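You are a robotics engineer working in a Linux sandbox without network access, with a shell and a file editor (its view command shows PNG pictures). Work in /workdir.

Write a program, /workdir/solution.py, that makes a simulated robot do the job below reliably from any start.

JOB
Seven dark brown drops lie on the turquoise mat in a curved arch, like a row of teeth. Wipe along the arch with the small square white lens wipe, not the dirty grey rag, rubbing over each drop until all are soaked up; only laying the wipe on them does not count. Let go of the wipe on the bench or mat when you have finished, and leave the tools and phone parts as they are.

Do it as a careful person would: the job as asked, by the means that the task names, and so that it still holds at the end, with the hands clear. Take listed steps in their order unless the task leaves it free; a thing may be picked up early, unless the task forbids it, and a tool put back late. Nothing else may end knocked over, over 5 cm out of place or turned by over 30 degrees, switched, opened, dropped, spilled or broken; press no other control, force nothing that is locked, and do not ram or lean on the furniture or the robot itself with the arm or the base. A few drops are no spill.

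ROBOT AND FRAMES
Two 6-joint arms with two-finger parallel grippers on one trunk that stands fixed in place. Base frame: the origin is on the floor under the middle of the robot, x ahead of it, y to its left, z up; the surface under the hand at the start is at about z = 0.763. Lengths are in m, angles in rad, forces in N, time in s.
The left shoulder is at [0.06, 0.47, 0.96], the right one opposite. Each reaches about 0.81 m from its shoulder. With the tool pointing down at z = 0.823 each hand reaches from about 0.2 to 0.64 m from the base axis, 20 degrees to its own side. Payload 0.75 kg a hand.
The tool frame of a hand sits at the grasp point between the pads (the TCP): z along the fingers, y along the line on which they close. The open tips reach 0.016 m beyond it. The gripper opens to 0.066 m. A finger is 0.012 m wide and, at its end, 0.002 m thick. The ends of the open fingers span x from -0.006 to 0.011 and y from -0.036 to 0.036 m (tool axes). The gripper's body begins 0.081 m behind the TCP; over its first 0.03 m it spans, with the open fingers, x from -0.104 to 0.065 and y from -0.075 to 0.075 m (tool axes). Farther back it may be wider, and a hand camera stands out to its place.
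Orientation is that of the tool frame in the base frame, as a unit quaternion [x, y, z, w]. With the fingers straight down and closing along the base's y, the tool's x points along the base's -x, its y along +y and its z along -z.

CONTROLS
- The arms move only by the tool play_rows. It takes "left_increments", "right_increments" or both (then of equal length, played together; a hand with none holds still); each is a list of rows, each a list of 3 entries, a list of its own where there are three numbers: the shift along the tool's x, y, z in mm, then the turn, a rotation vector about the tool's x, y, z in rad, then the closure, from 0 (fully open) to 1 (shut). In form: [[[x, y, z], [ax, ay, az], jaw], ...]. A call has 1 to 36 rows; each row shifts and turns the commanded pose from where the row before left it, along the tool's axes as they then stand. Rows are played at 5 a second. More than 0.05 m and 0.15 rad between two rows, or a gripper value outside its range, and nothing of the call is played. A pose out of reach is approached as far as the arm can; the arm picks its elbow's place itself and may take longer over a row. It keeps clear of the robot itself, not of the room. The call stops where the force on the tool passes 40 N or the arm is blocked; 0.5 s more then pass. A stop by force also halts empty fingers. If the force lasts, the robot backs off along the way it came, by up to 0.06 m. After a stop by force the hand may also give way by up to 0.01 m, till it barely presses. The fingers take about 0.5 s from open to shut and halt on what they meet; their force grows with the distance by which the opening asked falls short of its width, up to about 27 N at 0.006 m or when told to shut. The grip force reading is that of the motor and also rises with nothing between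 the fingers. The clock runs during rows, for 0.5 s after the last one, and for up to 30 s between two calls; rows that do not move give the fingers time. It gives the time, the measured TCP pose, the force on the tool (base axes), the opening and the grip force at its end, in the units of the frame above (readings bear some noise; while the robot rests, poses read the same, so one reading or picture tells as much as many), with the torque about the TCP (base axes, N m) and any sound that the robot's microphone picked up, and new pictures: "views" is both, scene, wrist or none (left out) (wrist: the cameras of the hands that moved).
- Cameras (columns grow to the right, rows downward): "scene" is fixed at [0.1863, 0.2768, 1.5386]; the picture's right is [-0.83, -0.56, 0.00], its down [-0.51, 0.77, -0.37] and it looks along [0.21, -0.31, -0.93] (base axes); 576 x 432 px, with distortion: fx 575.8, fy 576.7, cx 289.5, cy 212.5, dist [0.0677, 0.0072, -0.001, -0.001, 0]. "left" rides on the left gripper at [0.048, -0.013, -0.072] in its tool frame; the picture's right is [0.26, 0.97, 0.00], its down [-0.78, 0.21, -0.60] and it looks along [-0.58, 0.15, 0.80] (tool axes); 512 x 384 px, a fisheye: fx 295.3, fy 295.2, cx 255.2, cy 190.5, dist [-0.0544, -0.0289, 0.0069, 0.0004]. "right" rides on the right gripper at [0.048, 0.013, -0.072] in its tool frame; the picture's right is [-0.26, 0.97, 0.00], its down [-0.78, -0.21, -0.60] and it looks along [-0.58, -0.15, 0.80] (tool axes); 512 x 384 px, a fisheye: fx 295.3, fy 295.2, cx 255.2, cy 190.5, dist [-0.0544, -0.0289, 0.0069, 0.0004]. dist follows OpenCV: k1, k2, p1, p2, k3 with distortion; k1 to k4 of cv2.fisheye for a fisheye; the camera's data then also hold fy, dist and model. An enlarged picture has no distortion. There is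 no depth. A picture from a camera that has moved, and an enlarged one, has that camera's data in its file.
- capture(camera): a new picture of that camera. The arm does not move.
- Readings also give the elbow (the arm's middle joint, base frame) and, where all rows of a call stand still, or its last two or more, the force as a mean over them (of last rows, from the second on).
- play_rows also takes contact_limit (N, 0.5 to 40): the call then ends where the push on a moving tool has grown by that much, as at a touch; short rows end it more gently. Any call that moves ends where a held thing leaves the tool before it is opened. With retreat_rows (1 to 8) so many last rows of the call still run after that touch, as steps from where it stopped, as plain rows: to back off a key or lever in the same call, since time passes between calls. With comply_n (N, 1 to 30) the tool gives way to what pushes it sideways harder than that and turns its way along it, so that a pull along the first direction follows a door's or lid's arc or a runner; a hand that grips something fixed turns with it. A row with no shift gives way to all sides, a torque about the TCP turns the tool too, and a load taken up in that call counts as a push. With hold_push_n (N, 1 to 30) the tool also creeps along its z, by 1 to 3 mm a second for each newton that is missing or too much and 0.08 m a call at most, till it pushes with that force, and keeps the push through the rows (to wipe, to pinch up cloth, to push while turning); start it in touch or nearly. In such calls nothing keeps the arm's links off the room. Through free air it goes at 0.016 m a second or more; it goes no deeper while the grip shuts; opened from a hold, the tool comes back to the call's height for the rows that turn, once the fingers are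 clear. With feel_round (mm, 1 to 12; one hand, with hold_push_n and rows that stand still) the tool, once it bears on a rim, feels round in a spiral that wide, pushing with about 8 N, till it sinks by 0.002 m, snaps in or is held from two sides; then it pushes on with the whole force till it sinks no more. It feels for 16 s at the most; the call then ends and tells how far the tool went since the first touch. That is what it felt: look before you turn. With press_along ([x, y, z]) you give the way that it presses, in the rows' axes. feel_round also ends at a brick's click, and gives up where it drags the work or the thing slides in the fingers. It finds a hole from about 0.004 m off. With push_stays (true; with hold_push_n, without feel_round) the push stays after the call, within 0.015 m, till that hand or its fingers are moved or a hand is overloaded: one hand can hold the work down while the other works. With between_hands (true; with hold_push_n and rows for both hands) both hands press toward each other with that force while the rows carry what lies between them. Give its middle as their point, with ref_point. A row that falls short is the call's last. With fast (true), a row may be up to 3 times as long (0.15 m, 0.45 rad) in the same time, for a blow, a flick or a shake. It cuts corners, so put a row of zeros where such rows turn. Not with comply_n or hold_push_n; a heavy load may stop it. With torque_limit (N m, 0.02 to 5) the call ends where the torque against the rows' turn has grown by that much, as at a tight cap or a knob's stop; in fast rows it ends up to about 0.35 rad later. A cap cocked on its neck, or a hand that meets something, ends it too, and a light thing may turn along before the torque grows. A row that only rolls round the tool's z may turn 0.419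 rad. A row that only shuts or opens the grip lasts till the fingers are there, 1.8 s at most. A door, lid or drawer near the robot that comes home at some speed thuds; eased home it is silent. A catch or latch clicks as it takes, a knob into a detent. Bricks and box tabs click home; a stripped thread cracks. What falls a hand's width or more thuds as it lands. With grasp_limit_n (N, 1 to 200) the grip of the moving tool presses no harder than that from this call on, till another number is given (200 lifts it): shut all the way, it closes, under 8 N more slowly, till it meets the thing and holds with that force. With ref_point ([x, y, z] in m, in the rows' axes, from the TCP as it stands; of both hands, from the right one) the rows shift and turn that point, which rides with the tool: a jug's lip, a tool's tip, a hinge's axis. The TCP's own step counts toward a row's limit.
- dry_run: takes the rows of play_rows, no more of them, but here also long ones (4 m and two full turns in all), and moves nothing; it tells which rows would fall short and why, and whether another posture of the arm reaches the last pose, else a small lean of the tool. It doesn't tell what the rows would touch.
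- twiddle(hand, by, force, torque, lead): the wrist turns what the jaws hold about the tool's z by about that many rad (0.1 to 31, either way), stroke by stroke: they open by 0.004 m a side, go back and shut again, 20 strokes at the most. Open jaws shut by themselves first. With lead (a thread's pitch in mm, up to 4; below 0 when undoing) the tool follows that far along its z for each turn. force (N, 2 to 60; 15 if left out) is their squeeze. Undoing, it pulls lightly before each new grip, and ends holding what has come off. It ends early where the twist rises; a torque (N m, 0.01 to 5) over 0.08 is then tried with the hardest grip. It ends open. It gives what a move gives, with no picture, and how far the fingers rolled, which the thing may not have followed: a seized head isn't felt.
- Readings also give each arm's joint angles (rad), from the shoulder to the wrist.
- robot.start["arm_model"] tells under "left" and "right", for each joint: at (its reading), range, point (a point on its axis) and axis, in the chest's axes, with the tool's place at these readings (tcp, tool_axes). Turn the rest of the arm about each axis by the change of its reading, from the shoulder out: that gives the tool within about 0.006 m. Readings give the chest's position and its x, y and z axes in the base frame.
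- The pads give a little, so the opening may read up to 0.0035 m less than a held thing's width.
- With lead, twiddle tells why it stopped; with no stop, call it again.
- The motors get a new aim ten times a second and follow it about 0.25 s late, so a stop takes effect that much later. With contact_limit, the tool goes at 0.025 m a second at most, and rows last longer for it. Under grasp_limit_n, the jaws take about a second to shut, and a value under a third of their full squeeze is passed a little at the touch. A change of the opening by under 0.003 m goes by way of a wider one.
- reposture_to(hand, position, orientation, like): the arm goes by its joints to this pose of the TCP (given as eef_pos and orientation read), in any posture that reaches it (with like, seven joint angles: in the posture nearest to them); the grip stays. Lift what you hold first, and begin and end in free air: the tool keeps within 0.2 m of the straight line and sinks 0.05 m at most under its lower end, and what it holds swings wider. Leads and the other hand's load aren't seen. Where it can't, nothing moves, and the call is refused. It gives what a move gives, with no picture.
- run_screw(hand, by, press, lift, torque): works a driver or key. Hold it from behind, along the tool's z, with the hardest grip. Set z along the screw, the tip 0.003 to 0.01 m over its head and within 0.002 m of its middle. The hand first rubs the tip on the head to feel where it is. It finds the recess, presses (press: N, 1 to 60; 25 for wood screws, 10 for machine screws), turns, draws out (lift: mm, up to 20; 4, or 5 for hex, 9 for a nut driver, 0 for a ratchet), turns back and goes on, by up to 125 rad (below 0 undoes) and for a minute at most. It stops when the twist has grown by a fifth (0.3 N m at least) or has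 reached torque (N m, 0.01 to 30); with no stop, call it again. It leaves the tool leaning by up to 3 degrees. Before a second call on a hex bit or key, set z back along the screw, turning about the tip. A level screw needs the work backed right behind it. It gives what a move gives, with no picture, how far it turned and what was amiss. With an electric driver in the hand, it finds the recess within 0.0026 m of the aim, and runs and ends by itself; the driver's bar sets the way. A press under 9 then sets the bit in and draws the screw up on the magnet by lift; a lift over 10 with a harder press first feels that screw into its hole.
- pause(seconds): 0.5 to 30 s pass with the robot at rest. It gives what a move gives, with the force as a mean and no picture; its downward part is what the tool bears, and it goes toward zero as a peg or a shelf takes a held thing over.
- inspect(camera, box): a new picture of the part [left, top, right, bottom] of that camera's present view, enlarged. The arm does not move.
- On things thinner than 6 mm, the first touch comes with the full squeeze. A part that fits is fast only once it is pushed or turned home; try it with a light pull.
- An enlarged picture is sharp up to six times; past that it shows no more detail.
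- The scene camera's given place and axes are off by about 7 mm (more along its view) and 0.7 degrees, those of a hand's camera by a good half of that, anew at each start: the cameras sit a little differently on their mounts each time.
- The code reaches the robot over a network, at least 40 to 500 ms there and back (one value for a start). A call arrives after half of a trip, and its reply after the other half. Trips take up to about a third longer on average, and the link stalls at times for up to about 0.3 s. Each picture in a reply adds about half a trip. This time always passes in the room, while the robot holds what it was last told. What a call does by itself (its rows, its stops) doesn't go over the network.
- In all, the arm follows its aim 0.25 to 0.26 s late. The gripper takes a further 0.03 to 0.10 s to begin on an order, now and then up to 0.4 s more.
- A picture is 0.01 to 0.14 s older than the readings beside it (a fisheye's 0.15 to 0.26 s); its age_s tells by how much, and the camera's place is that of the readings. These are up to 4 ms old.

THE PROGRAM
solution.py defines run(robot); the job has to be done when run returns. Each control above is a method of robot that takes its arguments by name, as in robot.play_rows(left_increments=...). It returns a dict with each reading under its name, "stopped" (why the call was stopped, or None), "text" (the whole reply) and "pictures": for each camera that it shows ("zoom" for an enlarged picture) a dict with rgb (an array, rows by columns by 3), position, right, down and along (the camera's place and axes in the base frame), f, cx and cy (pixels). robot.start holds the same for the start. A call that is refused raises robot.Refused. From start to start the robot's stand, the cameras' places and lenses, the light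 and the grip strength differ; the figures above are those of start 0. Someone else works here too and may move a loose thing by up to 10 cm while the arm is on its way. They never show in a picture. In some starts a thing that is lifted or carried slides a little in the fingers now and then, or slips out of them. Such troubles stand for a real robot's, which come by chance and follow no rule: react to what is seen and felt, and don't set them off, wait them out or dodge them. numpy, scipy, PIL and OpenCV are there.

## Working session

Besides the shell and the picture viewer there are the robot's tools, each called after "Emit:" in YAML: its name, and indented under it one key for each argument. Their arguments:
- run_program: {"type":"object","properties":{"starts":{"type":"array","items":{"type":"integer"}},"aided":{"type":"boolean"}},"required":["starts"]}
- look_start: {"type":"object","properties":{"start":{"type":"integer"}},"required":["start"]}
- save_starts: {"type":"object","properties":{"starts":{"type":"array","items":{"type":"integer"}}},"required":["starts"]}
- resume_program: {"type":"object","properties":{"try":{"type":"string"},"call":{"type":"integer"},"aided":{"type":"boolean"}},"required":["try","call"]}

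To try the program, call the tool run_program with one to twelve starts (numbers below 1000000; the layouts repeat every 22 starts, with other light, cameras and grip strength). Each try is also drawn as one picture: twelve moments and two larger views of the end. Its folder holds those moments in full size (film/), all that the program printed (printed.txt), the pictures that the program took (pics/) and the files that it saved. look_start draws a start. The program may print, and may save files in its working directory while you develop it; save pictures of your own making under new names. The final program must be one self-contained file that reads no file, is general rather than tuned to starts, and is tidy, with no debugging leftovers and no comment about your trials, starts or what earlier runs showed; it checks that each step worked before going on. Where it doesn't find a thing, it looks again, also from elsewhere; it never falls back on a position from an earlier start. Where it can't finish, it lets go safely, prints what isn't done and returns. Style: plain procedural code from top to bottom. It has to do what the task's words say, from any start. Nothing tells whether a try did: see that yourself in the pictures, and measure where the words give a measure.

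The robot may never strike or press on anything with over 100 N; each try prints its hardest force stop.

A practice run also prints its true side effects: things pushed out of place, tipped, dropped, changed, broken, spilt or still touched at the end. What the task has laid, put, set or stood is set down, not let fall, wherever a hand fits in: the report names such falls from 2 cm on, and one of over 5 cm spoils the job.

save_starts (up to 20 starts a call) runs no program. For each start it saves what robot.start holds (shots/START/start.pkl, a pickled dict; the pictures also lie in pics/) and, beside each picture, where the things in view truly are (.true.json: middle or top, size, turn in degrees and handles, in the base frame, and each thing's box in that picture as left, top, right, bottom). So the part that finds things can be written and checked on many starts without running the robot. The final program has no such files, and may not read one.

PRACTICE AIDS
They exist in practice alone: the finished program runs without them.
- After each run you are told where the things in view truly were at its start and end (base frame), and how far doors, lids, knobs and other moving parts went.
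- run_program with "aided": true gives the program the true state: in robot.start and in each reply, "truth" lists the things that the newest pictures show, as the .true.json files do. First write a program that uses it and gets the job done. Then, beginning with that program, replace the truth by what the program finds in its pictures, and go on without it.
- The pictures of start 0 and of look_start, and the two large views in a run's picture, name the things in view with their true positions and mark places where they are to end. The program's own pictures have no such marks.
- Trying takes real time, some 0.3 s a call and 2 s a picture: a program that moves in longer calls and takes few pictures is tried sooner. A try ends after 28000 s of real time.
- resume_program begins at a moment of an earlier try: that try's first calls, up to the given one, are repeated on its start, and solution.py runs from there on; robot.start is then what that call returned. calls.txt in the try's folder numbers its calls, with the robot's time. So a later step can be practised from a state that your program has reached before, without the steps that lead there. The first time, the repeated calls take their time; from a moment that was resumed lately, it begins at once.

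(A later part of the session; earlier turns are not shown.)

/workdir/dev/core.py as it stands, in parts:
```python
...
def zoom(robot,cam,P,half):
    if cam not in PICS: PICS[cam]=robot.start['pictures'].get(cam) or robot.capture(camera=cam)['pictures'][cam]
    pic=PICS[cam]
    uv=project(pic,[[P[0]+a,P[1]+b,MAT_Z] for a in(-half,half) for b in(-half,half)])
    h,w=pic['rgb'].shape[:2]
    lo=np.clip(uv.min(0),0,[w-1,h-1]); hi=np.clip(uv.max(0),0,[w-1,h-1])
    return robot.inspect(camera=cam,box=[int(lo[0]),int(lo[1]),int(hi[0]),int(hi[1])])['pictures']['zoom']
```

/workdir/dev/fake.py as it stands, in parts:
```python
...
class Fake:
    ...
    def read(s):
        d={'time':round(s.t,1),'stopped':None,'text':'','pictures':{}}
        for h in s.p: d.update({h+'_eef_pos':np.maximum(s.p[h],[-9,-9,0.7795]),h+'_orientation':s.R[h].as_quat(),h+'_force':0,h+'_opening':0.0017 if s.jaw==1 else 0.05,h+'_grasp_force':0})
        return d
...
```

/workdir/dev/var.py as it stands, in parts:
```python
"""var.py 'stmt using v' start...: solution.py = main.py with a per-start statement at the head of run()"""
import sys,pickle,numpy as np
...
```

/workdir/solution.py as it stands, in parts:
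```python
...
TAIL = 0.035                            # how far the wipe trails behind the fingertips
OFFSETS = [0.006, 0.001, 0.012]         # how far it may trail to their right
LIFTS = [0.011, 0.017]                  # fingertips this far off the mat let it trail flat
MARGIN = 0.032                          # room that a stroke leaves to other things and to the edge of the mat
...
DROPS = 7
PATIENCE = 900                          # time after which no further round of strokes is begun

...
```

```bash
cd /workdir; cp solution.py dev/final_run050.py
python3 - <<'E'
s=open('solution.py').read()
for a,b in [("OFFSETS = [0.006, 0.001, 0.012]         # how far it may trail to their right","OFFSETS = [0.006, 0.001, 0.012, -0.003]  # how far it may trail to their right"),
("LIFTS = [0.011, 0.017]                  # fingertips this far off the mat let it trail flat","LIFTS = [0.011, 0.005, 0.016]           # fingertips this far off the mat let it trail, be it long or wadded"),
("PATIENCE = 900                          #","PATIENCE = 1050                         #")]:
    assert s.count(a)==1
    s=s.replace(a,b)
s=s.replace("OFFSETS = [0.006, 0.001, 0.012, -0.003]  # how","OFFSETS = [0.006, 0.0, 0.012, -0.003]   # how")
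open('solution.py','w').write(s)
E
diff solution.py dev/final_run050.py; python3 -c "import solution; print('ok')"; rm -rf __pycache__
```

```text
25,26c25,26
< OFFSETS = [0.006, 0.0, 0.012, -0.003]   # how far it may trail to their right
< LIFTS = [0.011, 0.005, 0.016]           # fingertips this far off the mat let it trail, be it long or wadded
---
> OFFSETS = [0.006, 0.001, 0.012]         # how far it may trail to their right
> LIFTS = [0.011, 0.017]                  # fingertips this far off the mat let it trail flat
31c31
< PATIENCE = 1050                         # time after which no further round of strokes is begun
---
> PATIENCE = 900                          # time after which no further round of strokes is begun
ok
```

Emit:
run_program:
  starts: [110,111,112,113,114,115,116,117,118,119]

```text
start 110: the program ran to its end; ended at 852 s after 285 calls; force stops 0; side effects: none; picture: runs/051_start110/film.png
truly, at the start (base frame, m): lens wipe middle [0.39, 0.19, 0.764], its own corners [[0.365, 0.242, 0.767], [0.343, 0.156, 0.763], [0.415, 0.139, 0.764], [0.436, 0.224, 0.766]], 100% lying open; new screen middle [0.443, 0.33, 0.769], turned -178.0 degrees; open phone frame middle [0.435, 0.328, 0.765], turned 179.0 degrees; backlight panel middle [0.426, 0.325, 0.761], turned -177.0 degrees; spray pump middle [0.635, 0.377, 0.924], slid to -0.0 (shut 0.0, open 0.006); film tab middle [0.397, 0.286, 0.76], turned -90.0 degrees; three key middle [0.55, 0.347, 0.774], slid to -0.0 (shut 0.0, open 0.001); six key middle [0.551, 0.354, 0.774], slid to -0.0 (shut 0.0, open 0.001); nine key middle [0.551, 0.361, 0.774], slid to -0.0 (shut 0.0, open 0.001); hash key middle [0.552, 0.367, 0.774], slid to -0.0 (shut 0.0, open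 0.001); contact strip middle [0.344, 0.377, 0.76], turned -90.0 degrees; okay key middle [0.562, 0.336, 0.774], slid to -0.0 (shut 0.0, open 0.001); two key middle [0.563, 0.346, 0.774], slid to -0.0 (shut 0.0, open 0.001); five key middle [0.563, 0.353, 0.774], slid to -0.0 (shut 0.0, open 0.001); contact strip middle [0.338, 0.379, 0.76], turned -90.0 degrees; eight key middle [0.564, 0.36, 0.774], slid to -0.0 (shut 0.0, open 0.001)
truly, at the end (base frame, m): lens wipe middle [0.403, 0.163, 0.764], its own corners [[0.402, 0.174, 0.764], [0.402, 0.178, 0.763], [0.406, 0.167, 0.763], [0.406, 0.16, 0.763]], 5% lying open; laminator lid middle [0.436, 0.552, 0.861], turned to -0.0 degrees (shut 0.0, open 100.0); laminator power switch middle [0.297, 0.525, 0.809], turned to -12.0 degrees (shut -12.0, open 12.0); tape wad middle [0.341, 0.392, 0.761], turned -90.0 degrees; contact strip middle [0.344, 0.377, 0.76], turned -90.0 degrees; contact strip middle [0.338, 0.379, 0.76], turned -90.0 degrees; vacuum laminator middle [0.435, 0.552, 0.806], turned -90.0 degrees; new screen middle [0.443, 0.33, 0.769], turned -178.0 degrees; open phone frame middle [0.435, 0.328, 0.765], turned 179.0 degrees; backlight panel middle [0.426, 0.325, 0.761], turned -177.0 degrees; film tab middle [0.397, 0.286, 0.76], turned -90.0 degrees; spray pump middle [0.635, 0.377, 0.924], slid to -0.0 (shut 0.0, open 0.006); foil scrap middle [0.532, 0.389, 0.76], turned -90.0 degrees; plastic spacer middle [0.537, 0.399, 0.761], turned -90.0 degrees; hash key middle [0.552, 0.367, 0.774], slid to -0.0 (shut 0.0, open 0.001); nine key middle [0.551, 0.361, 0.774], slid to -0.0 (shut 0.0, open 0.001)
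truly, parts that move: spray pump slides from 0 (shut) to 6 (open) mm: -0 at the start, -0 to -0 on the way, -0 at the end; three key slides from 0 (shut) to 1 (open) mm: -0 at the start, -0 to -0 on the way, -0 at the end; six key slides from 0 (shut) to 1 (open) mm: -0 at the start, -0 to -0 on the way, -0 at the end; nine key slides from 0 (shut) to 1 (open) mm: -0 at the start, -0 to -0 on the way, -0 at the end; hash key slides from 0 (shut) to 1 (open) mm: -0 at the start, -0 to -0 on the way, -0 at the end; okay key slides from 0 (shut) to 1 (open) mm: -0 at the start, -0 to -0 on the way, -0 at the end; two key slides from 0 (shut) to 1 (open) mm: -0 at the start, -0 to -0 on the way, -0 at the end; five key slides from 0 (shut) to 1 (open) mm: -0 at the start, -0 to -0 on the way, -0 at the end
Not done: 1 droplet(s), 9 mm2 in all, are left on the mat.

start 111: the program ran to its end; ended at 305 s after 103 calls; force stops 0; side effects: none; picture: runs/051_start111/film.png
truly, at the start (base frame, m): lens wipe middle [0.34, 0.24, 0.764], its own corners [[0.315, 0.292, 0.767], [0.293, 0.206, 0.763], [0.365, 0.189, 0.764], [0.386, 0.274, 0.766]], 100% lying open; new screen middle [0.393, 0.38, 0.769], turned -178.0 degrees; spray pump middle [0.585, 0.427, 0.924], slid to -0.0 (shut 0.0, open 0.006); open phone frame middle [0.385, 0.378, 0.765], turned 179.0 degrees; backlight panel middle [0.377, 0.375, 0.761], turned -177.0 degrees; laminator lid middle [0.386, 0.602, 0.861], turned to -0.0 degrees (shut 0.0, open 100.0); nine key middle [0.501, 0.411, 0.774], slid to -0.0 (shut 0.0, open 0.001); six key middle [0.501, 0.404, 0.774], slid to -0.0 (shut 0.0, open 0.001); hash key middle [0.502, 0.417, 0.774], slid to -0.0 (shut 0.0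, open 0.001); three key middle [0.5, 0.397, 0.774], slid to -0.0 (shut 0.0, open 0.001); foil scrap middle [0.482, 0.439, 0.76], turned -90.0 degrees; plastic spacer middle [0.487, 0.449, 0.761], turned -90.0 degrees; eight key middle [0.514, 0.41, 0.774], slid to -0.0 (shut 0.0, open 0.001); zero key middle [0.514, 0.416, 0.774], slid to -0.0 (shut 0.0, open 0.001); five key middle [0.513, 0.403, 0.774], slid to -0.0 (shut 0.0, open 0.001); two key middle [0.513, 0.396, 0.774], slid to -0.0 (shut 0.0, open 0.001)
truly, at the end (base frame, m): lens wipe middle [0.343, 0.21, 0.764], its own corners [[0.337, 0.232, 0.763], [0.333, 0.221, 0.763], [0.353, 0.216, 0.763], [0.34, 0.218, 0.765]], 13% lying open; laminator lid middle [0.386, 0.602, 0.861], turned to -0.0 degrees (shut 0.0, open 100.0); new screen middle [0.393, 0.38, 0.769], turned -178.0 degrees; open phone frame middle [0.385, 0.378, 0.765], turned 179.0 degrees; backlight panel middle [0.377, 0.375, 0.761], turned -177.0 degrees; contact strip middle [0.294, 0.427, 0.76], turned -90.0 degrees; tape wad middle [0.291, 0.442, 0.761], turned -90.0 degrees; contact strip middle [0.288, 0.429, 0.76], turned -90.0 degrees; film tab middle [0.347, 0.336, 0.76], turned -90.0 degrees; nine key middle [0.501, 0.411, 0.774], slid to -0.0 (shut 0.0, open 0.001); six key middle [0.501, 0.404, 0.774], slid to -0.0 (shut 0.0, open 0.001); three key middle [0.5, 0.397, 0.774], slid to -0.0 (shut 0.0, open 0.001); hash key middle [0.502, 0.417, 0.774], slid to -0.0 (shut 0.0, open 0.001); foil scrap middle [0.482, 0.439, 0.76], turned -90.0 degrees; vacuum laminator middle [0.385, 0.602, 0.806], turned -90.0 degrees; plastic spacer middle [0.487, 0.449, 0.761], turned -90.0 degrees
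truly, parts that move: spray pump slides from 0 (shut) to 6 (open) mm: -0 at the start, -0 to -0 on the way, -0 at the end; laminator lid turns from 0 (shut) to 100 (open) degrees: -0 at the start, -0 to -0 on the way, -0 at the end; nine key slides from 0 (shut) to 1 (open) mm: -0 at the start, -0 to -0 on the way, -0 at the end; six key slides from 0 (shut) to 1 (open) mm: -0 at the start, -0 to -0 on the way, -0 at the end; hash key slides from 0 (shut) to 1 (open) mm: -0 at the start, -0 to -0 on the way, -0 at the end; three key slides from 0 (shut) to 1 (open) mm: -0 at the start, -0 to -0 on the way, -0 at the end; eight key slides from 0 (shut) to 1 (open) mm: -0 at the start, -0 to -0 on the way, -0 at the end; zero key slides from 0 (shut) to 1 (open) mm: -0 at the start, -0 to -0 on the way, -0 at the end
Not done: 1 droplet(s), 25 mm2 in all, are left on the mat.

start 112: the program ran to its end; ended at 640 s after 204 calls; force stops 0; side effects: none; picture: runs/051_start112/film.png
truly, at the start (base frame, m): lens wipe middle [0.39, 0.24, 0.764], its own corners [[0.365, 0.292, 0.767], [0.343, 0.206, 0.763], [0.415, 0.189, 0.764], [0.436, 0.274, 0.766]], 100% lying open; steel spatula middle [0.358, -0.054, 0.765], turned 54.0 degrees; black tweezers arm middle [0.396, -0.049, 0.767], turned to 3.0 degrees (shut 3.0, open 0.0); black tweezers middle [0.403, -0.045, 0.764], turned 29.0 degrees; glue syringe plunger middle [0.417, -0.058, 0.766], slid to 0.0 (shut 0.0, open 0.019); glue syringe middle [0.449, -0.039, 0.766], turned -150.0 degrees; laminator lid middle [0.436, 0.602, 0.861], turned to -0.0 degrees (shut 0.0, open 100.0); steel spudger middle [0.442, -0.08, 0.766], turned 23.0 degrees; glue crumb middle [0.347, -0.119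, 0.764], turned -90.0 degrees; tape scrap middle [0.49, -0.014, 0.763], turned -90.0 degrees; flux syringe plunger middle [0.387, -0.14, 0.766], slid to 0.0 (shut 0.0, open 0.019); flux syringe middle [0.424, -0.129, 0.766], turned -164.0 degrees; spray pump middle [0.635, 0.427, 0.924], slid to -0.0 (shut 0.0, open 0.006); crumpled tape middle [0.519, 0.019, 0.773], turned -91.0 degrees; memory card middle [0.511, 0.066, 0.763], turned -90.0 degrees; new screen middle [0.443, 0.38, 0.769], turned -178.0 degrees
truly, at the end (base frame, m): lens wipe middle [0.388, 0.209, 0.764], its own corners [[0.385, 0.224, 0.766], [0.38, 0.213, 0.763], [0.399, 0.208, 0.765], [0.397, 0.229, 0.763]], 15% lying open; laminator lid middle [0.436, 0.602, 0.861], turned to -0.0 degrees (shut 0.0, open 100.0); contact strip middle [0.344, 0.427, 0.76], turned -90.0 degrees; tape wad middle [0.341, 0.442, 0.761], turned -90.0 degrees; contact strip middle [0.338, 0.429, 0.76], turned -90.0 degrees; new screen middle [0.443, 0.38, 0.769], turned -178.0 degrees; open phone frame middle [0.435, 0.378, 0.765], turned 179.0 degrees; backlight panel middle [0.427, 0.375, 0.761], turned -177.0 degrees; film tab middle [0.397, 0.336, 0.76], turned -90.0 degrees; laminator power switch middle [0.297, 0.575, 0.809], turned to -12.0 degrees (shut -12.0, open 12.0); vacuum laminator middle [0.435, 0.602, 0.806], turned -90.0 degrees; spray pump middle [0.635, 0.427, 0.924], slid to -0.0 (shut 0.0, open 0.006); foil scrap middle [0.532, 0.439, 0.76], turned -90.0 degrees; nine key middle [0.551, 0.411, 0.774], slid to -0.0 (shut 0.0, open 0.001); six key middle [0.551, 0.404, 0.774], slid to -0.0 (shut 0.0, open 0.001); three key middle [0.55, 0.397, 0.774], slid to -0.0 (shut 0.0, open 0.001)
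truly, parts that move: black tweezers arm turns from 3 (shut) to 0 (open) degrees: 3 at the start, 3 to 3 on the way, 3 at the end; glue syringe plunger slides from 0 (shut) to 19 (open) mm: 0 at the start, 0 to 0 on the way, 0 at the end; laminator lid turns from 0 (shut) to 100 (open) degrees: -0 at the start, -0 to -0 on the way, -0 at the end; flux syringe plunger slides from 0 (shut) to 19 (open) mm: 0 at the start, 0 to 0 on the way, 0 at the end; spray pump slides from 0 (shut) to 6 (open) mm: -0 at the start, -0 to -0 on the way, -0 at the end; laminator power switch turns from -12 (shut) to 12 (open) degrees: -12 at the start, -12 to -12 on the way, -12 at the end; nine key slides from 0 (shut) to 1 (open) mm: -0 at the start, -0 to -0 on the way, -0 at the end; six key slides from 0 (shut) to 1 (open) mm: -0 at the start, -0 to -0 on the way, -0 at the end
The arch is wiped; no drop is to be seen, though the mat may be damp.

start 113: the program ran to its end; ended at 1067 s after 328 calls; force stops 0; side effects: disc white tipped; disc white was pushed out of place; picture: runs/051_start113/film.png
truly, at the start (base frame, m): lens wipe middle [0.39, 0.19, 0.764], its own corners [[0.365, 0.242, 0.767], [0.343, 0.156, 0.763], [0.415, 0.139, 0.764], [0.436, 0.224, 0.766]], 100% lying open; black tweezers arm middle [0.396, -0.099, 0.767], turned to 3.0 degrees (shut 3.0, open 0.0); steel spatula middle [0.358, -0.104, 0.765], turned 54.0 degrees; black tweezers middle [0.403, -0.095, 0.764], turned 29.0 degrees; glue syringe plunger middle [0.417, -0.108, 0.766], slid to 0.0 (shut 0.0, open 0.019); glue syringe middle [0.449, -0.089, 0.766], turned -150.0 degrees; laminator lid middle [0.436, 0.552, 0.861], turned to -0.0 degrees (shut 0.0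, open 100.0); spray pump middle [0.635, 0.377, 0.924], slid to -0.0 (shut 0.0, open 0.006); steel spudger middle [0.442, -0.13, 0.766], turned 23.0 degrees; glue crumb middle [0.347, -0.169, 0.764], turned -90.0 degrees; tape scrap middle [0.49, -0.064, 0.763], turned -90.0 degrees; crumpled tape middle [0.519, -0.031, 0.773], turned -91.0 degrees; flux syringe plunger middle [0.387, -0.19, 0.766], slid to 0.0 (shut 0.0, open 0.019); flux syringe middle [0.424, -0.179, 0.766], turned -164.0 degrees; memory card middle [0.511, 0.016, 0.763], turned -90.0 degrees; plastic disc middle [0.491, 0.07, 0.763], turned -90.0 degrees
truly, at the end (base frame, m): lens wipe middle [0.388, 0.16, 0.764], its own corners [[0.387, 0.174, 0.766], [0.386, 0.166, 0.765], [0.392, 0.169, 0.763], [0.387, 0.169, 0.763]], 7% lying open; laminator lid middle [0.436, 0.552, 0.861], turned to -0.0 degrees (shut 0.0, open 100.0); laminator power switch middle [0.297, 0.525, 0.809], turned to -12.0 degrees (shut -12.0, open 12.0); tape wad middle [0.341, 0.392, 0.761], turned -90.0 degrees; vacuum laminator middle [0.435, 0.552, 0.806], turned -90.0 degrees; contact strip middle [0.344, 0.377, 0.76], turned -90.0 degrees; contact strip middle [0.338, 0.379, 0.76], turned -90.0 degrees; laminator start button middle [0.301, 0.57, 0.81], slid to -0.0 (shut 0.0, open 0.002); new screen middle [0.443, 0.33, 0.769], turned -178.0 degrees; open phone frame middle [0.435, 0.328, 0.765], turned 179.0 degrees; backlight panel middle [0.426, 0.325, 0.761], turned -177.0 degrees; film tab middle [0.397, 0.286, 0.76], turned -90.0 degrees; spray pump middle [0.635, 0.377, 0.924], slid to -0.0 (shut 0.0, open 0.006); foil scrap middle [0.532, 0.389, 0.76], turned -90.0 degrees; plastic spacer middle [0.537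, 0.399, 0.761], turned -90.0 degrees; hash key middle [0.552, 0.367, 0.774], slid to -0.0 (shut 0.0, open 0.001)
truly, parts that move: black tweezers arm turns from 3 (shut) to 0 (open) degrees: 3 at the start, 3 to 3 on the way, 3 at the end; glue syringe plunger slides from 0 (shut) to 19 (open) mm: 0 at the start, 0 to 0 on the way, 0 at the end; laminator lid turns from 0 (shut) to 100 (open) degrees: -0 at the start, -0 to -0 on the way, -0 at the end; spray pump slides from 0 (shut) to 6 (open) mm: -0 at the start, -0 to -0 on the way, -0 at the end; flux syringe plunger slides from 0 (shut) to 19 (open) mm: 0 at the start, 0 to 0 on the way, 0 at the end; hash key slides from 0 (shut) to 1 (open) mm: -0 at the start, -0 to -0 on the way, -0 at the end; nine key slides from 0 (shut) to 1 (open) mm: -0 at the start, -0 to -0 on the way, -0 at the end; six key slides from 0 (shut) to 1 (open) mm: -0 at the start, -0 to -0 on the way, -0 at the end
The arch is wiped; no drop is to be seen, though the mat may be damp.

start 114: the program ran to its end; ended at 1078 s after 337 calls; force stops 0; side effects: none; picture: runs/051_start114/film.png
truly, at the start (base frame, m): lens wipe middle [0.34, 0.24, 0.764], its own corners [[0.315, 0.292, 0.767], [0.293, 0.206, 0.763], [0.365, 0.189, 0.764], [0.386, 0.274, 0.766]], 100% lying open; spray pump middle [0.585, 0.427, 0.924], slid to -0.0 (shut 0.0, open 0.006); laminator lid middle [0.386, 0.602, 0.861], turned to -0.0 degrees (shut 0.0, open 100.0); new screen middle [0.393, 0.38, 0.769], turned -178.0 degrees; open phone frame middle [0.385, 0.378, 0.765], turned 179.0 degrees; nine key middle [0.501, 0.411, 0.774], slid to -0.0 (shut 0.0, open 0.001); hash key middle [0.502, 0.417, 0.774],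 slid to -0.0 (shut 0.0, open 0.001); six key middle [0.501, 0.404, 0.774], slid to -0.0 (shut 0.0, open 0.001); backlight panel middle [0.377, 0.375, 0.761], turned -177.0 degrees; three key middle [0.5, 0.397, 0.774], slid to -0.0 (shut 0.0, open 0.001); foil scrap middle [0.482, 0.439, 0.76], turned -90.0 degrees; steel spatula middle [0.308, -0.054, 0.765], turned 54.0 degrees; plastic spacer middle [0.487, 0.449, 0.761], turned -90.0 degrees; zero key middle [0.514, 0.416, 0.774], slid to -0.0 (shut 0.0, open 0.001); eight key middle [0.514, 0.41, 0.774], slid to -0.0 (shut 0.0, open 0.001); five key middle [0.513, 0.403, 0.774], slid to -0.0 (shut 0.0, open 0.001)
truly, at the end (base frame, m): lens wipe middle [0.337, 0.212, 0.764], its own corners [[0.331, 0.22, 0.763], [0.338, 0.219, 0.763], [0.34, 0.218, 0.765], [0.338, 0.23, 0.763]], 8% lying open; spray pump middle [0.585, 0.427, 0.924], slid to -0.0 (shut 0.0, open 0.006); new screen middle [0.393, 0.38, 0.769], turned -178.0 degrees; open phone frame middle [0.385, 0.378, 0.765], turned 179.0 degrees; backlight panel middle [0.377, 0.375, 0.761], turned -177.0 degrees; laminator lid middle [0.386, 0.602, 0.861], turned to -0.0 degrees (shut 0.0, open 100.0); film tab middle [0.347, 0.336, 0.76], turned -90.0 degrees; contact strip middle [0.294, 0.427, 0.76], turned -90.0 degrees; contact strip middle [0.288, 0.429, 0.76], turned -90.0 degrees; tape wad middle [0.291, 0.442, 0.761], turned -90.0 degrees; three key middle [0.5, 0.397, 0.774], slid to -0.0 (shut 0.0, open 0.001); six key middle [0.501, 0.404, 0.774], slid to -0.0 (shut 0.0, open 0.001); nine key middle [0.501, 0.411, 0.774], slid to -0.0 (shut 0.0, open 0.001); hash key middle [0.502, 0.417, 0.774], slid to -0.0 (shut 0.0, open 0.001); side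 key middle [0.397, 0.287, 0.766], turned -90.0 degrees; foil scrap middle [0.482, 0.439, 0.76], turned -90.0 degrees
truly, parts that move: spray pump slides from 0 (shut) to 6 (open) mm: -0 at the start, -0 to -0 on the way, -0 at the end; laminator lid turns from 0 (shut) to 100 (open) degrees: -0 at the start, -0 to -0 on the way, -0 at the end; nine key slides from 0 (shut) to 1 (open) mm: -0 at the start, -0 to -0 on the way, -0 at the end; hash key slides from 0 (shut) to 1 (open) mm: -0 at the start, -0 to -0 on the way, -0 at the end; six key slides from 0 (shut) to 1 (open) mm: -0 at the start, -0 to -0 on the way, -0 at the end; three key slides from 0 (shut) to 1 (open) mm: -0 at the start, -0 to -0 on the way, -0 at the end; zero key slides from 0 (shut) to 1 (open) mm: -0 at the start, -0 to -0 on the way, -0 at the end; eight key slides from 0 (shut) to 1 (open) mm: -0 at the start, -0 to -0 on the way, -0 at the end
Not done: 1 droplet(s), 53 mm2 in all, are left on the mat.

start 115: the program ran to its end; ended at 404 s after 130 calls; force stops 0; side effects: none; picture: runs/051_start115/film.png
truly, at the start (base frame, m): lens wipe middle [0.39, 0.24, 0.764], its own corners [[0.365, 0.292, 0.767], [0.343, 0.206, 0.763], [0.415, 0.189, 0.764], [0.436, 0.274, 0.766]], 100% lying open; steel spatula middle [0.358, -0.054, 0.765], turned 54.0 degrees; black tweezers arm middle [0.396, -0.049, 0.767], turned to 3.0 degrees (shut 3.0, open 0.0); black tweezers middle [0.403, -0.045, 0.764], turned 29.0 degrees; glue syringe plunger middle [0.417, -0.058, 0.766], slid to 0.0 (shut 0.0, open 0.019); glue syringe middle [0.449, -0.039, 0.766], turned -150.0 degrees; glue crumb middle [0.347, -0.119, 0.764], turned -90.0 degrees; steel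 spudger middle [0.442, -0.08, 0.766], turned 23.0 degrees; flux syringe plunger middle [0.387, -0.14, 0.766], slid to 0.0 (shut 0.0, open 0.019); flux syringe middle [0.424, -0.129, 0.766], turned -164.0 degrees; tape scrap middle [0.49, -0.014, 0.763], turned -90.0 degrees; steel tweezers arm middle [0.413, -0.158, 0.767], turned to 3.0 degrees (shut 3.0, open 0.0); steel tweezers middle [0.419, -0.156, 0.764], turned 16.0 degrees; data plug middle [0.341, -0.181, 0.768], turned 165.0 degrees; spray pump middle [0.635, 0.427, 0.924], slid to -0.0 (shut 0.0, open 0.006); crumpled tape middle [0.519, 0.019, 0.773], turned -91.0 degrees
truly, at the end (base frame, m): lens wipe middle [0.392, 0.209, 0.764], its own corners [[0.39, 0.229, 0.765], [0.385, 0.215, 0.763], [0.401, 0.204, 0.763], [0.4, 0.229, 0.763]], 15% lying open; contact strip middle [0.344, 0.427, 0.76], turned -90.0 degrees; tape wad middle [0.341, 0.442, 0.761], turned -90.0 degrees; contact strip middle [0.338, 0.429, 0.76], turned -90.0 degrees; laminator lid middle [0.436, 0.602, 0.861], turned to -0.0 degrees (shut 0.0, open 100.0); new screen middle [0.443, 0.38, 0.769], turned -178.0 degrees; open phone frame middle [0.435, 0.378, 0.765], turned 179.0 degrees; backlight panel middle [0.427, 0.375, 0.761], turned -177.0 degrees; laminator power switch middle [0.297, 0.575, 0.809], turned to -12.0 degrees (shut -12.0, open 12.0); film tab middle [0.397, 0.336, 0.76], turned -90.0 degrees; vacuum laminator middle [0.435, 0.602, 0.806], turned -90.0 degrees; side key middle [0.447, 0.287, 0.766], turned -90.0 degrees; spray pump middle [0.635, 0.427, 0.924], slid to -0.0 (shut 0.0, open 0.006); foil scrap middle [0.532, 0.439, 0.76], turned -90.0 degrees; nine key middle [0.551, 0.411, 0.774], slid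 to -0.0 (shut 0.0, open 0.001); six key middle [0.551, 0.404, 0.774], slid to -0.0 (shut 0.0, open 0.001)
truly, parts that move: black tweezers arm turns from 3 (shut) to 0 (open) degrees: 3 at the start, 3 to 3 on the way, 3 at the end; glue syringe plunger slides from 0 (shut) to 19 (open) mm: 0 at the start, 0 to 0 on the way, 0 at the end; flux syringe plunger slides from 0 (shut) to 19 (open) mm: 0 at the start, 0 to 0 on the way, 0 at the end; steel tweezers arm turns from 3 (shut) to 0 (open) degrees: 3 at the start, 3 to 3 on the way, 3 at the end; spray pump slides from 0 (shut) to 6 (open) mm: -0 at the start, -0 to -0 on the way, -0 at the end; laminator lid turns from 0 (shut) to 100 (open) degrees: -0 at the start, -0 to -0 on the way, -0 at the end; three key slides from 0 (shut) to 1 (open) mm: -0 at the start, -0 to -0 on the way, -0 at the end; six key slides from 0 (shut) to 1 (open) mm: -0 at the start, -0 to -0 on the way, -0 at the end
The arch is wiped; no drop is to be seen, though the mat may be damp.

start 116: the program ran to its end; ended at 392 s after 134 calls; force stops 0; side effects: none; picture: runs/051_start116/film.png
truly, at the start (base frame, m): lens wipe middle [0.39, 0.19, 0.764], its own corners [[0.365, 0.242, 0.767], [0.343, 0.156, 0.763], [0.415, 0.139, 0.764], [0.436, 0.224, 0.766]], 100% lying open; film tab middle [0.397, 0.286, 0.76], turned -90.0 degrees; contact strip middle [0.344, 0.377, 0.76], turned -90.0 degrees; contact strip middle [0.338, 0.379, 0.76], turned -90.0 degrees; new screen middle [0.443, 0.33, 0.769], turned -178.0 degrees; backlight panel middle [0.426, 0.325, 0.761], turned -177.0 degrees; open phone frame middle [0.435, 0.328, 0.765], turned 179.0 degrees; tape wad middle [0.341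, 0.392, 0.761], turned -90.0 degrees; charging port flex middle [0.484, 0.216, 0.766], turned -118.0 degrees; toothbrush head middle [0.473, 0.194, 0.769], turned -43.0 degrees; laminator power switch middle [0.297, 0.525, 0.809], turned to -12.0 degrees (shut -12.0, open 12.0); steel spatula middle [0.358, -0.104, 0.765], turned 54.0 degrees; lens ring middle [0.519, 0.213, 0.764], turned -90.0 degrees; laminator lid middle [0.436, 0.552, 0.861], turned to -0.0 degrees (shut 0.0, open 100.0); black tweezers arm middle [0.396, -0.099, 0.767], turned to 3.0 degrees (shut 3.0, open 0.0); circuit strip middle [0.516, 0.183, 0.763], turned -90.0 degrees
truly, at the end (base frame, m): lens wipe middle [0.392, 0.183, 0.764], its own corners [[0.38, 0.2, 0.767], [0.381, 0.2, 0.763], [0.397, 0.189, 0.763], [0.395, 0.198, 0.763]], 13% lying open; laminator lid middle [0.436, 0.552, 0.861], turned to -0.0 degrees (shut 0.0, open 100.0); tape wad middle [0.341, 0.392, 0.761], turned -90.0 degrees; contact strip middle [0.344, 0.377, 0.76], turned -90.0 degrees; contact strip middle [0.338, 0.379, 0.76], turned -90.0 degrees; vacuum laminator middle [0.435, 0.552, 0.806], turned -90.0 degrees; new screen middle [0.443, 0.33, 0.769], turned -178.0 degrees; open phone frame middle [0.435, 0.328, 0.765], turned 179.0 degrees; backlight panel middle [0.426, 0.325, 0.761], turned -177.0 degrees; film tab middle [0.397, 0.286, 0.76], turned -90.0 degrees; spray pump middle [0.635, 0.377, 0.924], slid to -0.0 (shut 0.0, open 0.006); foil scrap middle [0.532, 0.389, 0.76], turned -90.0 degrees; plastic spacer middle [0.537, 0.399, 0.761], turned -90.0 degrees; hash key middle [0.552, 0.367, 0.774], slid to -0.0 (shut 0.0, open 0.001); nine key middle [0.551, 0.361, 0.774], slid to -0.0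 (shut 0.0, open 0.001); six key middle [0.551, 0.354, 0.774], slid to -0.0 (shut 0.0, open 0.001)
truly, parts that move: laminator power switch turns from -12 (shut) to 12 (open) degrees: -12 at the start, -12 to -12 on the way, -12 at the end; laminator lid turns from 0 (shut) to 100 (open) degrees: -0 at the start, -0 to -0 on the way, -0 at the end; black tweezers arm turns from 3 (shut) to 0 (open) degrees: 3 at the start, 3 to 3 on the way, 3 at the end; spray pump slides from 0 (shut) to 6 (open) mm: -0 at the start, -0 to -0 on the way, -0 at the end; laminator start button slides from 0 (shut) to 2 (open) mm: -0 at the start, -0 to -0 on the way, -0 at the end; hash key slides from 0 (shut) to 1 (open) mm: -0 at the start, -0 to -0 on the way, -0 at the end; glue syringe plunger slides from 0 (shut) to 19 (open) mm: 0 at the start, 0 to 0 on the way, 0 at the end; flux syringe plunger slides from 0 (shut) to 19 (open) mm: 0 at the start, 0 to 0 on the way, 0 at the end
The arch is wiped; no drop is to be seen, though the mat may be damp.

start 117: the program ran to its end; ended at 523 s after 152 calls; force stops 0; side effects: none; picture: runs/051_start117/film.png
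truly, at the start (base frame, m): lens wipe middle [0.34, 0.24, 0.764], its own corners [[0.315, 0.292, 0.767], [0.293, 0.207, 0.763], [0.365, 0.189, 0.764], [0.386, 0.274, 0.766]], 100% lying open; steel spatula middle [0.308, -0.054, 0.765], turned 54.0 degrees; black tweezers arm middle [0.346, -0.049, 0.767], turned to 3.0 degrees (shut 3.0, open 0.0); black tweezers middle [0.353, -0.045, 0.764], turned 29.0 degrees; glue syringe plunger middle [0.367, -0.057, 0.766], slid to 0.0 (shut 0.0, open 0.019); glue syringe middle [0.399, -0.039, 0.766], turned -150.0 degrees; glue crumb middle [0.297, -0.119, 0.764], turned -90.0 degrees; steel spudger middle [0.392, -0.08, 0.766], turned 23.0 degrees; flux syringe plunger middle [0.337, -0.14, 0.766], slid to 0.0 (shut 0.0, open 0.019); flux syringe middle [0.374, -0.129, 0.766], turned -164.0 degrees; tape scrap middle [0.44, -0.014, 0.763], turned -90.0 degrees; steel tweezers arm middle [0.363, -0.158, 0.767], turned to 3.0 degrees (shut 3.0, open 0.0); steel tweezers middle [0.369, -0.156, 0.764], turned 16.0 degrees; data plug middle [0.291, -0.18, 0.768], turned 165.0 degrees; crumpled tape middle [0.469, 0.019, 0.773], turned -91.0 degrees; memory card middle [0.461, 0.066, 0.763], turned -90.0 degrees
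truly, at the end (base frame, m): lens wipe middle [0.346, 0.218, 0.764], its own corners [[0.34, 0.235, 0.763], [0.323, 0.234, 0.763], [0.363, 0.211, 0.763], [0.346, 0.23, 0.763]], 14% lying open; laminator lid middle [0.386, 0.602, 0.861], turned to -0.0 degrees (shut 0.0, open 100.0); spray pump middle [0.585, 0.427, 0.924], slid to -0.0 (shut 0.0, open 0.006); new screen middle [0.392, 0.38, 0.769], turned -178.0 degrees; open phone frame middle [0.385, 0.378, 0.765], turned 179.0 degrees; backlight panel middle [0.376, 0.375, 0.761], turned -177.0 degrees; contact strip middle [0.293, 0.427, 0.76], turned -90.0 degrees; tape wad middle [0.291, 0.442, 0.761], turned -90.0 degrees; contact strip middle [0.288, 0.429, 0.76], turned -90.0 degrees; film tab middle [0.347, 0.336, 0.76], turned -90.0 degrees; nine key middle [0.501, 0.411, 0.774], slid to -0.0 (shut 0.0, open 0.001); six key middle [0.5, 0.404, 0.774], slid to -0.0 (shut 0.0, open 0.001); three key middle [0.5, 0.397, 0.774], slid to -0.0 (shut 0.0, open 0.001); hash key middle [0.502, 0.417, 0.774], slid to -0.0 (shut 0.0, open 0.001); vacuum laminator middle [0.385, 0.602, 0.806], turned -90.0 degrees; foil scrap middle [0.482, 0.439, 0.76], turned -90.0 degrees
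truly, parts that move: black tweezers arm turns from 3 (shut) to 0 (open) degrees: 3 at the start, 3 to 3 on the way, 3 at the end; glue syringe plunger slides from 0 (shut) to 19 (open) mm: 0 at the start, 0 to 0 on the way, 0 at the end; flux syringe plunger slides from 0 (shut) to 19 (open) mm: 0 at the start, 0 to 0 on the way, 0 at the end; steel tweezers arm turns from 3 (shut) to 0 (open) degrees: 3 at the start, 3 to 3 on the way, 3 at the end; spray pump slides from 0 (shut) to 6 (open) mm: -0 at the start, -0 to -0 on the way, -0 at the end; laminator lid turns from 0 (shut) to 100 (open) degrees: -0 at the start, -0 to -0 on the way, -0 at the end; okay key slides from 0 (shut) to 1 (open) mm: -0 at the start, -0 to -0 on the way, -0 at the end; two key slides from 0 (shut) to 1 (open) mm: -0 at the start, -0 to -0 on the way, -0 at the end
The arch is wiped; no drop is to be seen, though the mat may be damp.

start 118: the program ran to its end; ended at 938 s after 290 calls; force stops 0; side effects: none; picture: runs/051_start118/film.png
truly, at the start (base frame, m): lens wipe middle [0.39, 0.24, 0.764], its own corners [[0.365, 0.292, 0.767], [0.343, 0.207, 0.763], [0.415, 0.189, 0.764], [0.436, 0.274, 0.766]], 100% lying open; steel spatula middle [0.358, -0.054, 0.765], turned 54.0 degrees; black tweezers arm middle [0.396, -0.049, 0.767], turned to 3.0 degrees (shut 3.0, open 0.0); black tweezers middle [0.403, -0.045, 0.764], turned 29.0 degrees; tape wad middle [0.341, 0.442, 0.761], turned -90.0 degrees; glue syringe plunger middle [0.417, -0.057, 0.766], slid to 0.0 (shut 0.0, open 0.019); glue crumb middle [0.347, -0.119, 0.764], turned -90.0 degrees; new screen middle [0.442, 0.38, 0.769], turned -178.0 degrees; film tab middle [0.397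, 0.336, 0.76], turned -90.0 degrees; backlight panel middle [0.426, 0.375, 0.761], turned -177.0 degrees; open phone frame middle [0.435, 0.378, 0.765], turned 179.0 degrees; glue syringe middle [0.449, -0.039, 0.766], turned -150.0 degrees; flux syringe plunger middle [0.387, -0.14, 0.766], slid to 0.0 (shut 0.0, open 0.019); steel spudger middle [0.442, -0.08, 0.766], turned 23.0 degrees; laminator power switch middle [0.297, 0.575, 0.809], turned to -12.0 degrees (shut -12.0, open 12.0); laminator lid middle [0.436, 0.602, 0.861], turned to -0.0 degrees (shut 0.0, open 100.0)
truly, at the end (base frame, m): lens wipe middle [0.396, 0.227, 0.764], its own corners [[0.395, 0.248, 0.763], [0.393, 0.236, 0.763], [0.403, 0.225, 0.763], [0.405, 0.233, 0.763]], 12% lying open; laminator lid middle [0.436, 0.602, 0.861], turned to -0.0 degrees (shut 0.0, open 100.0); contact strip middle [0.343, 0.427, 0.76], turned -90.0 degrees; tape wad middle [0.341, 0.442, 0.761], turned -90.0 degrees; contact strip middle [0.338, 0.429, 0.76], turned -90.0 degrees; new screen middle [0.442, 0.38, 0.769], turned -178.0 degrees; open phone frame middle [0.435, 0.378, 0.765], turned 179.0 degrees; backlight panel middle [0.426, 0.375, 0.761], turned -177.0 degrees; film tab middle [0.397, 0.336, 0.76], turned -90.0 degrees; vacuum laminator middle [0.435, 0.602, 0.806], turned -90.0 degrees; spray pump middle [0.635, 0.427, 0.924], slid to -0.0 (shut 0.0, open 0.006); laminator start button middle [0.3, 0.62, 0.81], slid to -0.0 (shut 0.0, open 0.002); three key middle [0.55, 0.397, 0.774], slid to -0.0 (shut 0.0, open 0.001); five key middle [0.563, 0.403, 0.774], slid to -0.0 (shut 0.0, open 0.001); two key middle [0.563, 0.397, 0.774], slid to -0.0 (shut 0.0, open 0.001); okay key middle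 [0.562, 0.386, 0.774], slid to -0.0 (shut 0.0, open 0.001)
truly, parts that move: black tweezers arm turns from 3 (shut) to 0 (open) degrees: 3 at the start, 3 to 3 on the way, 3 at the end; glue syringe plunger slides from 0 (shut) to 19 (open) mm: 0 at the start, 0 to 0 on the way, 0 at the end; flux syringe plunger slides from 0 (shut) to 19 (open) mm: 0 at the start, 0 to 0 on the way, 0 at the end; laminator power switch turns from -12 (shut) to 12 (open) degrees: -12 at the start, -12 to -12 on the way, -12 at the end; laminator lid turns from 0 (shut) to 100 (open) degrees: -0 at the start, -0 to -0 on the way, -0 at the end; laminator start button slides from 0 (shut) to 2 (open) mm: -0 at the start, -0 to -0 on the way, -0 at the end; spray pump slides from 0 (shut) to 6 (open) mm: -0 at the start, -0 to -0 on the way, -0 at the end; steel tweezers arm turns from 3 (shut) to 0 (open) degrees: 3 at the start, 3 to 3 on the way, 3 at the end
The arch is wiped; no drop is to be seen, though the mat may be damp.

start 119: the program ran to its end; ended at 1096 s after 337 calls; force stops 0; side effects: disc white tipped; disc white was pushed out of place; picture: runs/051_start119/film.png
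truly, at the start (base frame, m): lens wipe middle [0.39, 0.19, 0.764], its own corners [[0.365, 0.242, 0.767], [0.343, 0.156, 0.763], [0.415, 0.139, 0.764], [0.436, 0.224, 0.766]], 100% lying open; black tweezers arm middle [0.396, -0.099, 0.767], turned to 3.0 degrees (shut 3.0, open 0.0); steel spatula middle [0.358, -0.104, 0.765], turned 54.0 degrees; black tweezers middle [0.403, -0.095, 0.764], turned 29.0 degrees; glue syringe plunger middle [0.417, -0.108, 0.766], slid to 0.0 (shut 0.0, open 0.019); new screen middle [0.443, 0.33, 0.769], turned -178.0 degrees; film tab middle [0.397, 0.286, 0.76], turned -90.0 degrees; glue syringe middle [0.449, -0.089, 0.766], turned -150.0 degrees; backlight panel middle [0.426, 0.325, 0.761], turned -177.0 degrees; open phone frame middle [0.435, 0.328, 0.765], turned 179.0 degrees; tape wad middle [0.341, 0.392, 0.761], turned -90.0 degrees; tape scrap middle [0.49, -0.064, 0.763], turned -90.0 degrees; plastic disc middle [0.491, 0.07, 0.763], turned -90.0 degrees; steel spudger middle [0.442, -0.13, 0.766], turned 23.0 degrees; crumpled tape middle [0.519, -0.031, 0.773], turned -91.0 degrees; memory card middle [0.511, 0.016, 0.763], turned -90.0 degrees
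truly, at the end (base frame, m): lens wipe middle [0.393, 0.168, 0.764], its own corners [[0.388, 0.179, 0.766], [0.387, 0.175, 0.763], [0.401, 0.172, 0.763], [0.397, 0.184, 0.763]], 9% lying open; laminator lid middle [0.436, 0.552, 0.861], turned to -0.0 degrees (shut 0.0, open 100.0); vacuum laminator middle [0.435, 0.552, 0.806], turned -90.0 degrees; tape wad middle [0.341, 0.392, 0.761], turned -90.0 degrees; contact strip middle [0.344, 0.377, 0.76], turned -90.0 degrees; contact strip middle [0.338, 0.379, 0.76], turned -90.0 degrees; new screen middle [0.443, 0.33, 0.769], turned -178.0 degrees; open phone frame middle [0.435, 0.328, 0.765], turned 179.0 degrees; backlight panel middle [0.426, 0.325, 0.761], turned -177.0 degrees; film tab middle [0.397, 0.286, 0.76], turned -90.0 degrees; side key middle [0.447, 0.237, 0.766], turned -90.0 degrees; keypad phone middle [0.561, 0.324, 0.767], turned -94.0 degrees; data plug middle [0.341, -0.231, 0.768], turned 165.0 degrees; glue crumb middle [0.347, -0.169, 0.764], turned -90.0 degrees; frame clip middle [0.491, 0.227, 0.765], turned -90.0 degrees; charging port flex middle [0.484, 0.216, 0.766], turned -118.0 degrees
truly, parts that move: black tweezers arm turns from 3 (shut) to 0 (open) degrees: 3 at the start, 3 to 3 on the way, 3 at the end; glue syringe plunger slides from 0 (shut) to 19 (open) mm: 0 at the start, 0 to 0 on the way, 0 at the end; laminator lid turns from 0 (shut) to 100 (open) degrees: -0 at the start, -0 to -0 on the way, -0 at the end; spray pump slides from 0 (shut) to 6 (open) mm: -0 at the start, -0 to -0 on the way, -0 at the end; laminator power switch turns from -12 (shut) to 12 (open) degrees: -12 at the start, -12 to -12 on the way, -12 at the end; three key slides from 0 (shut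) to 1 (open) mm: -0 at the start, -0 to -0 on the way, -0 at the end; six key slides from 0 (shut) to 1 (open) mm: -0 at the start, -0 to -0 on the way, -0 at the end; nine key slides from 0 (shut) to 1 (open) mm: -0 at the start, -0 to -0 on the way, -0 at the end
Not done: 1 droplet(s), 26 mm2 in all, are left on the mat.
```

```bash
cd /workdir; python3 - <<'E'
from PIL import Image, ImageDraw
import glob
ims=[]
for s in range(110,120):
    f=sorted(glob.glob(f'runs/051_start{s}/pics/*zoom.png'))[-1]
    im=Image.open(f).convert('RGB'); im=im.resize((500,int(500*im.height/im.width)))
    ImageDraw.Draw(im).text((5,5),str(s),fill=(255,0,0)); ims.append(im)
H=max(i.height for i in ims)
M=Image.new('RGB',(500*4,H*3))
for k,i in enumerate(ims): M.paste(i,(500*(k%4),H*(k//4)))
M.save('dev/ends051.png')
ims=[]
for s in (113,119):
    fs=sorted(glob.glob(f'runs/051_start{s}/pics/*zoom.png'))[2:]
    t=[l.split()[1] for l in open(f'runs/051_start{s}/calls.txt') if 'inspect' in l][2:]
    print(s,len(fs),t)
    for f,tt in zip(fs,t):
        im=Image.open(f).convert('RGB'); im=im.resize((330,int(330*im.height/im.width)))
        ImageDraw.Draw(im).text((5,5),f'{s} t={tt}',fill=(255,0,0)); ims.append(im)
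M=Image.new('RGB',(330*6,250*((len(ims)+5)//6)))
for k,i in enumerate(ims): M.paste(i,(330*(k%6),250*(k//6)))
M.save('dev/disc051.png')
E
```

```text
113 15 ['100.1', '190.8', '297.8', '386.4', '444.7', '507.6', '587.2', '650.9', '728.7', '785.9', '873.5', '904.9', '933.1', '986.1', '1046.2']
119 15 ['100.3', '203.6', '293.1', '384.8', '469.9', '564.1', '636.2', '718.7', '780.1', '840.2', '892.0', '944.1', '1008.3', '1038.7', '1074.0']
```

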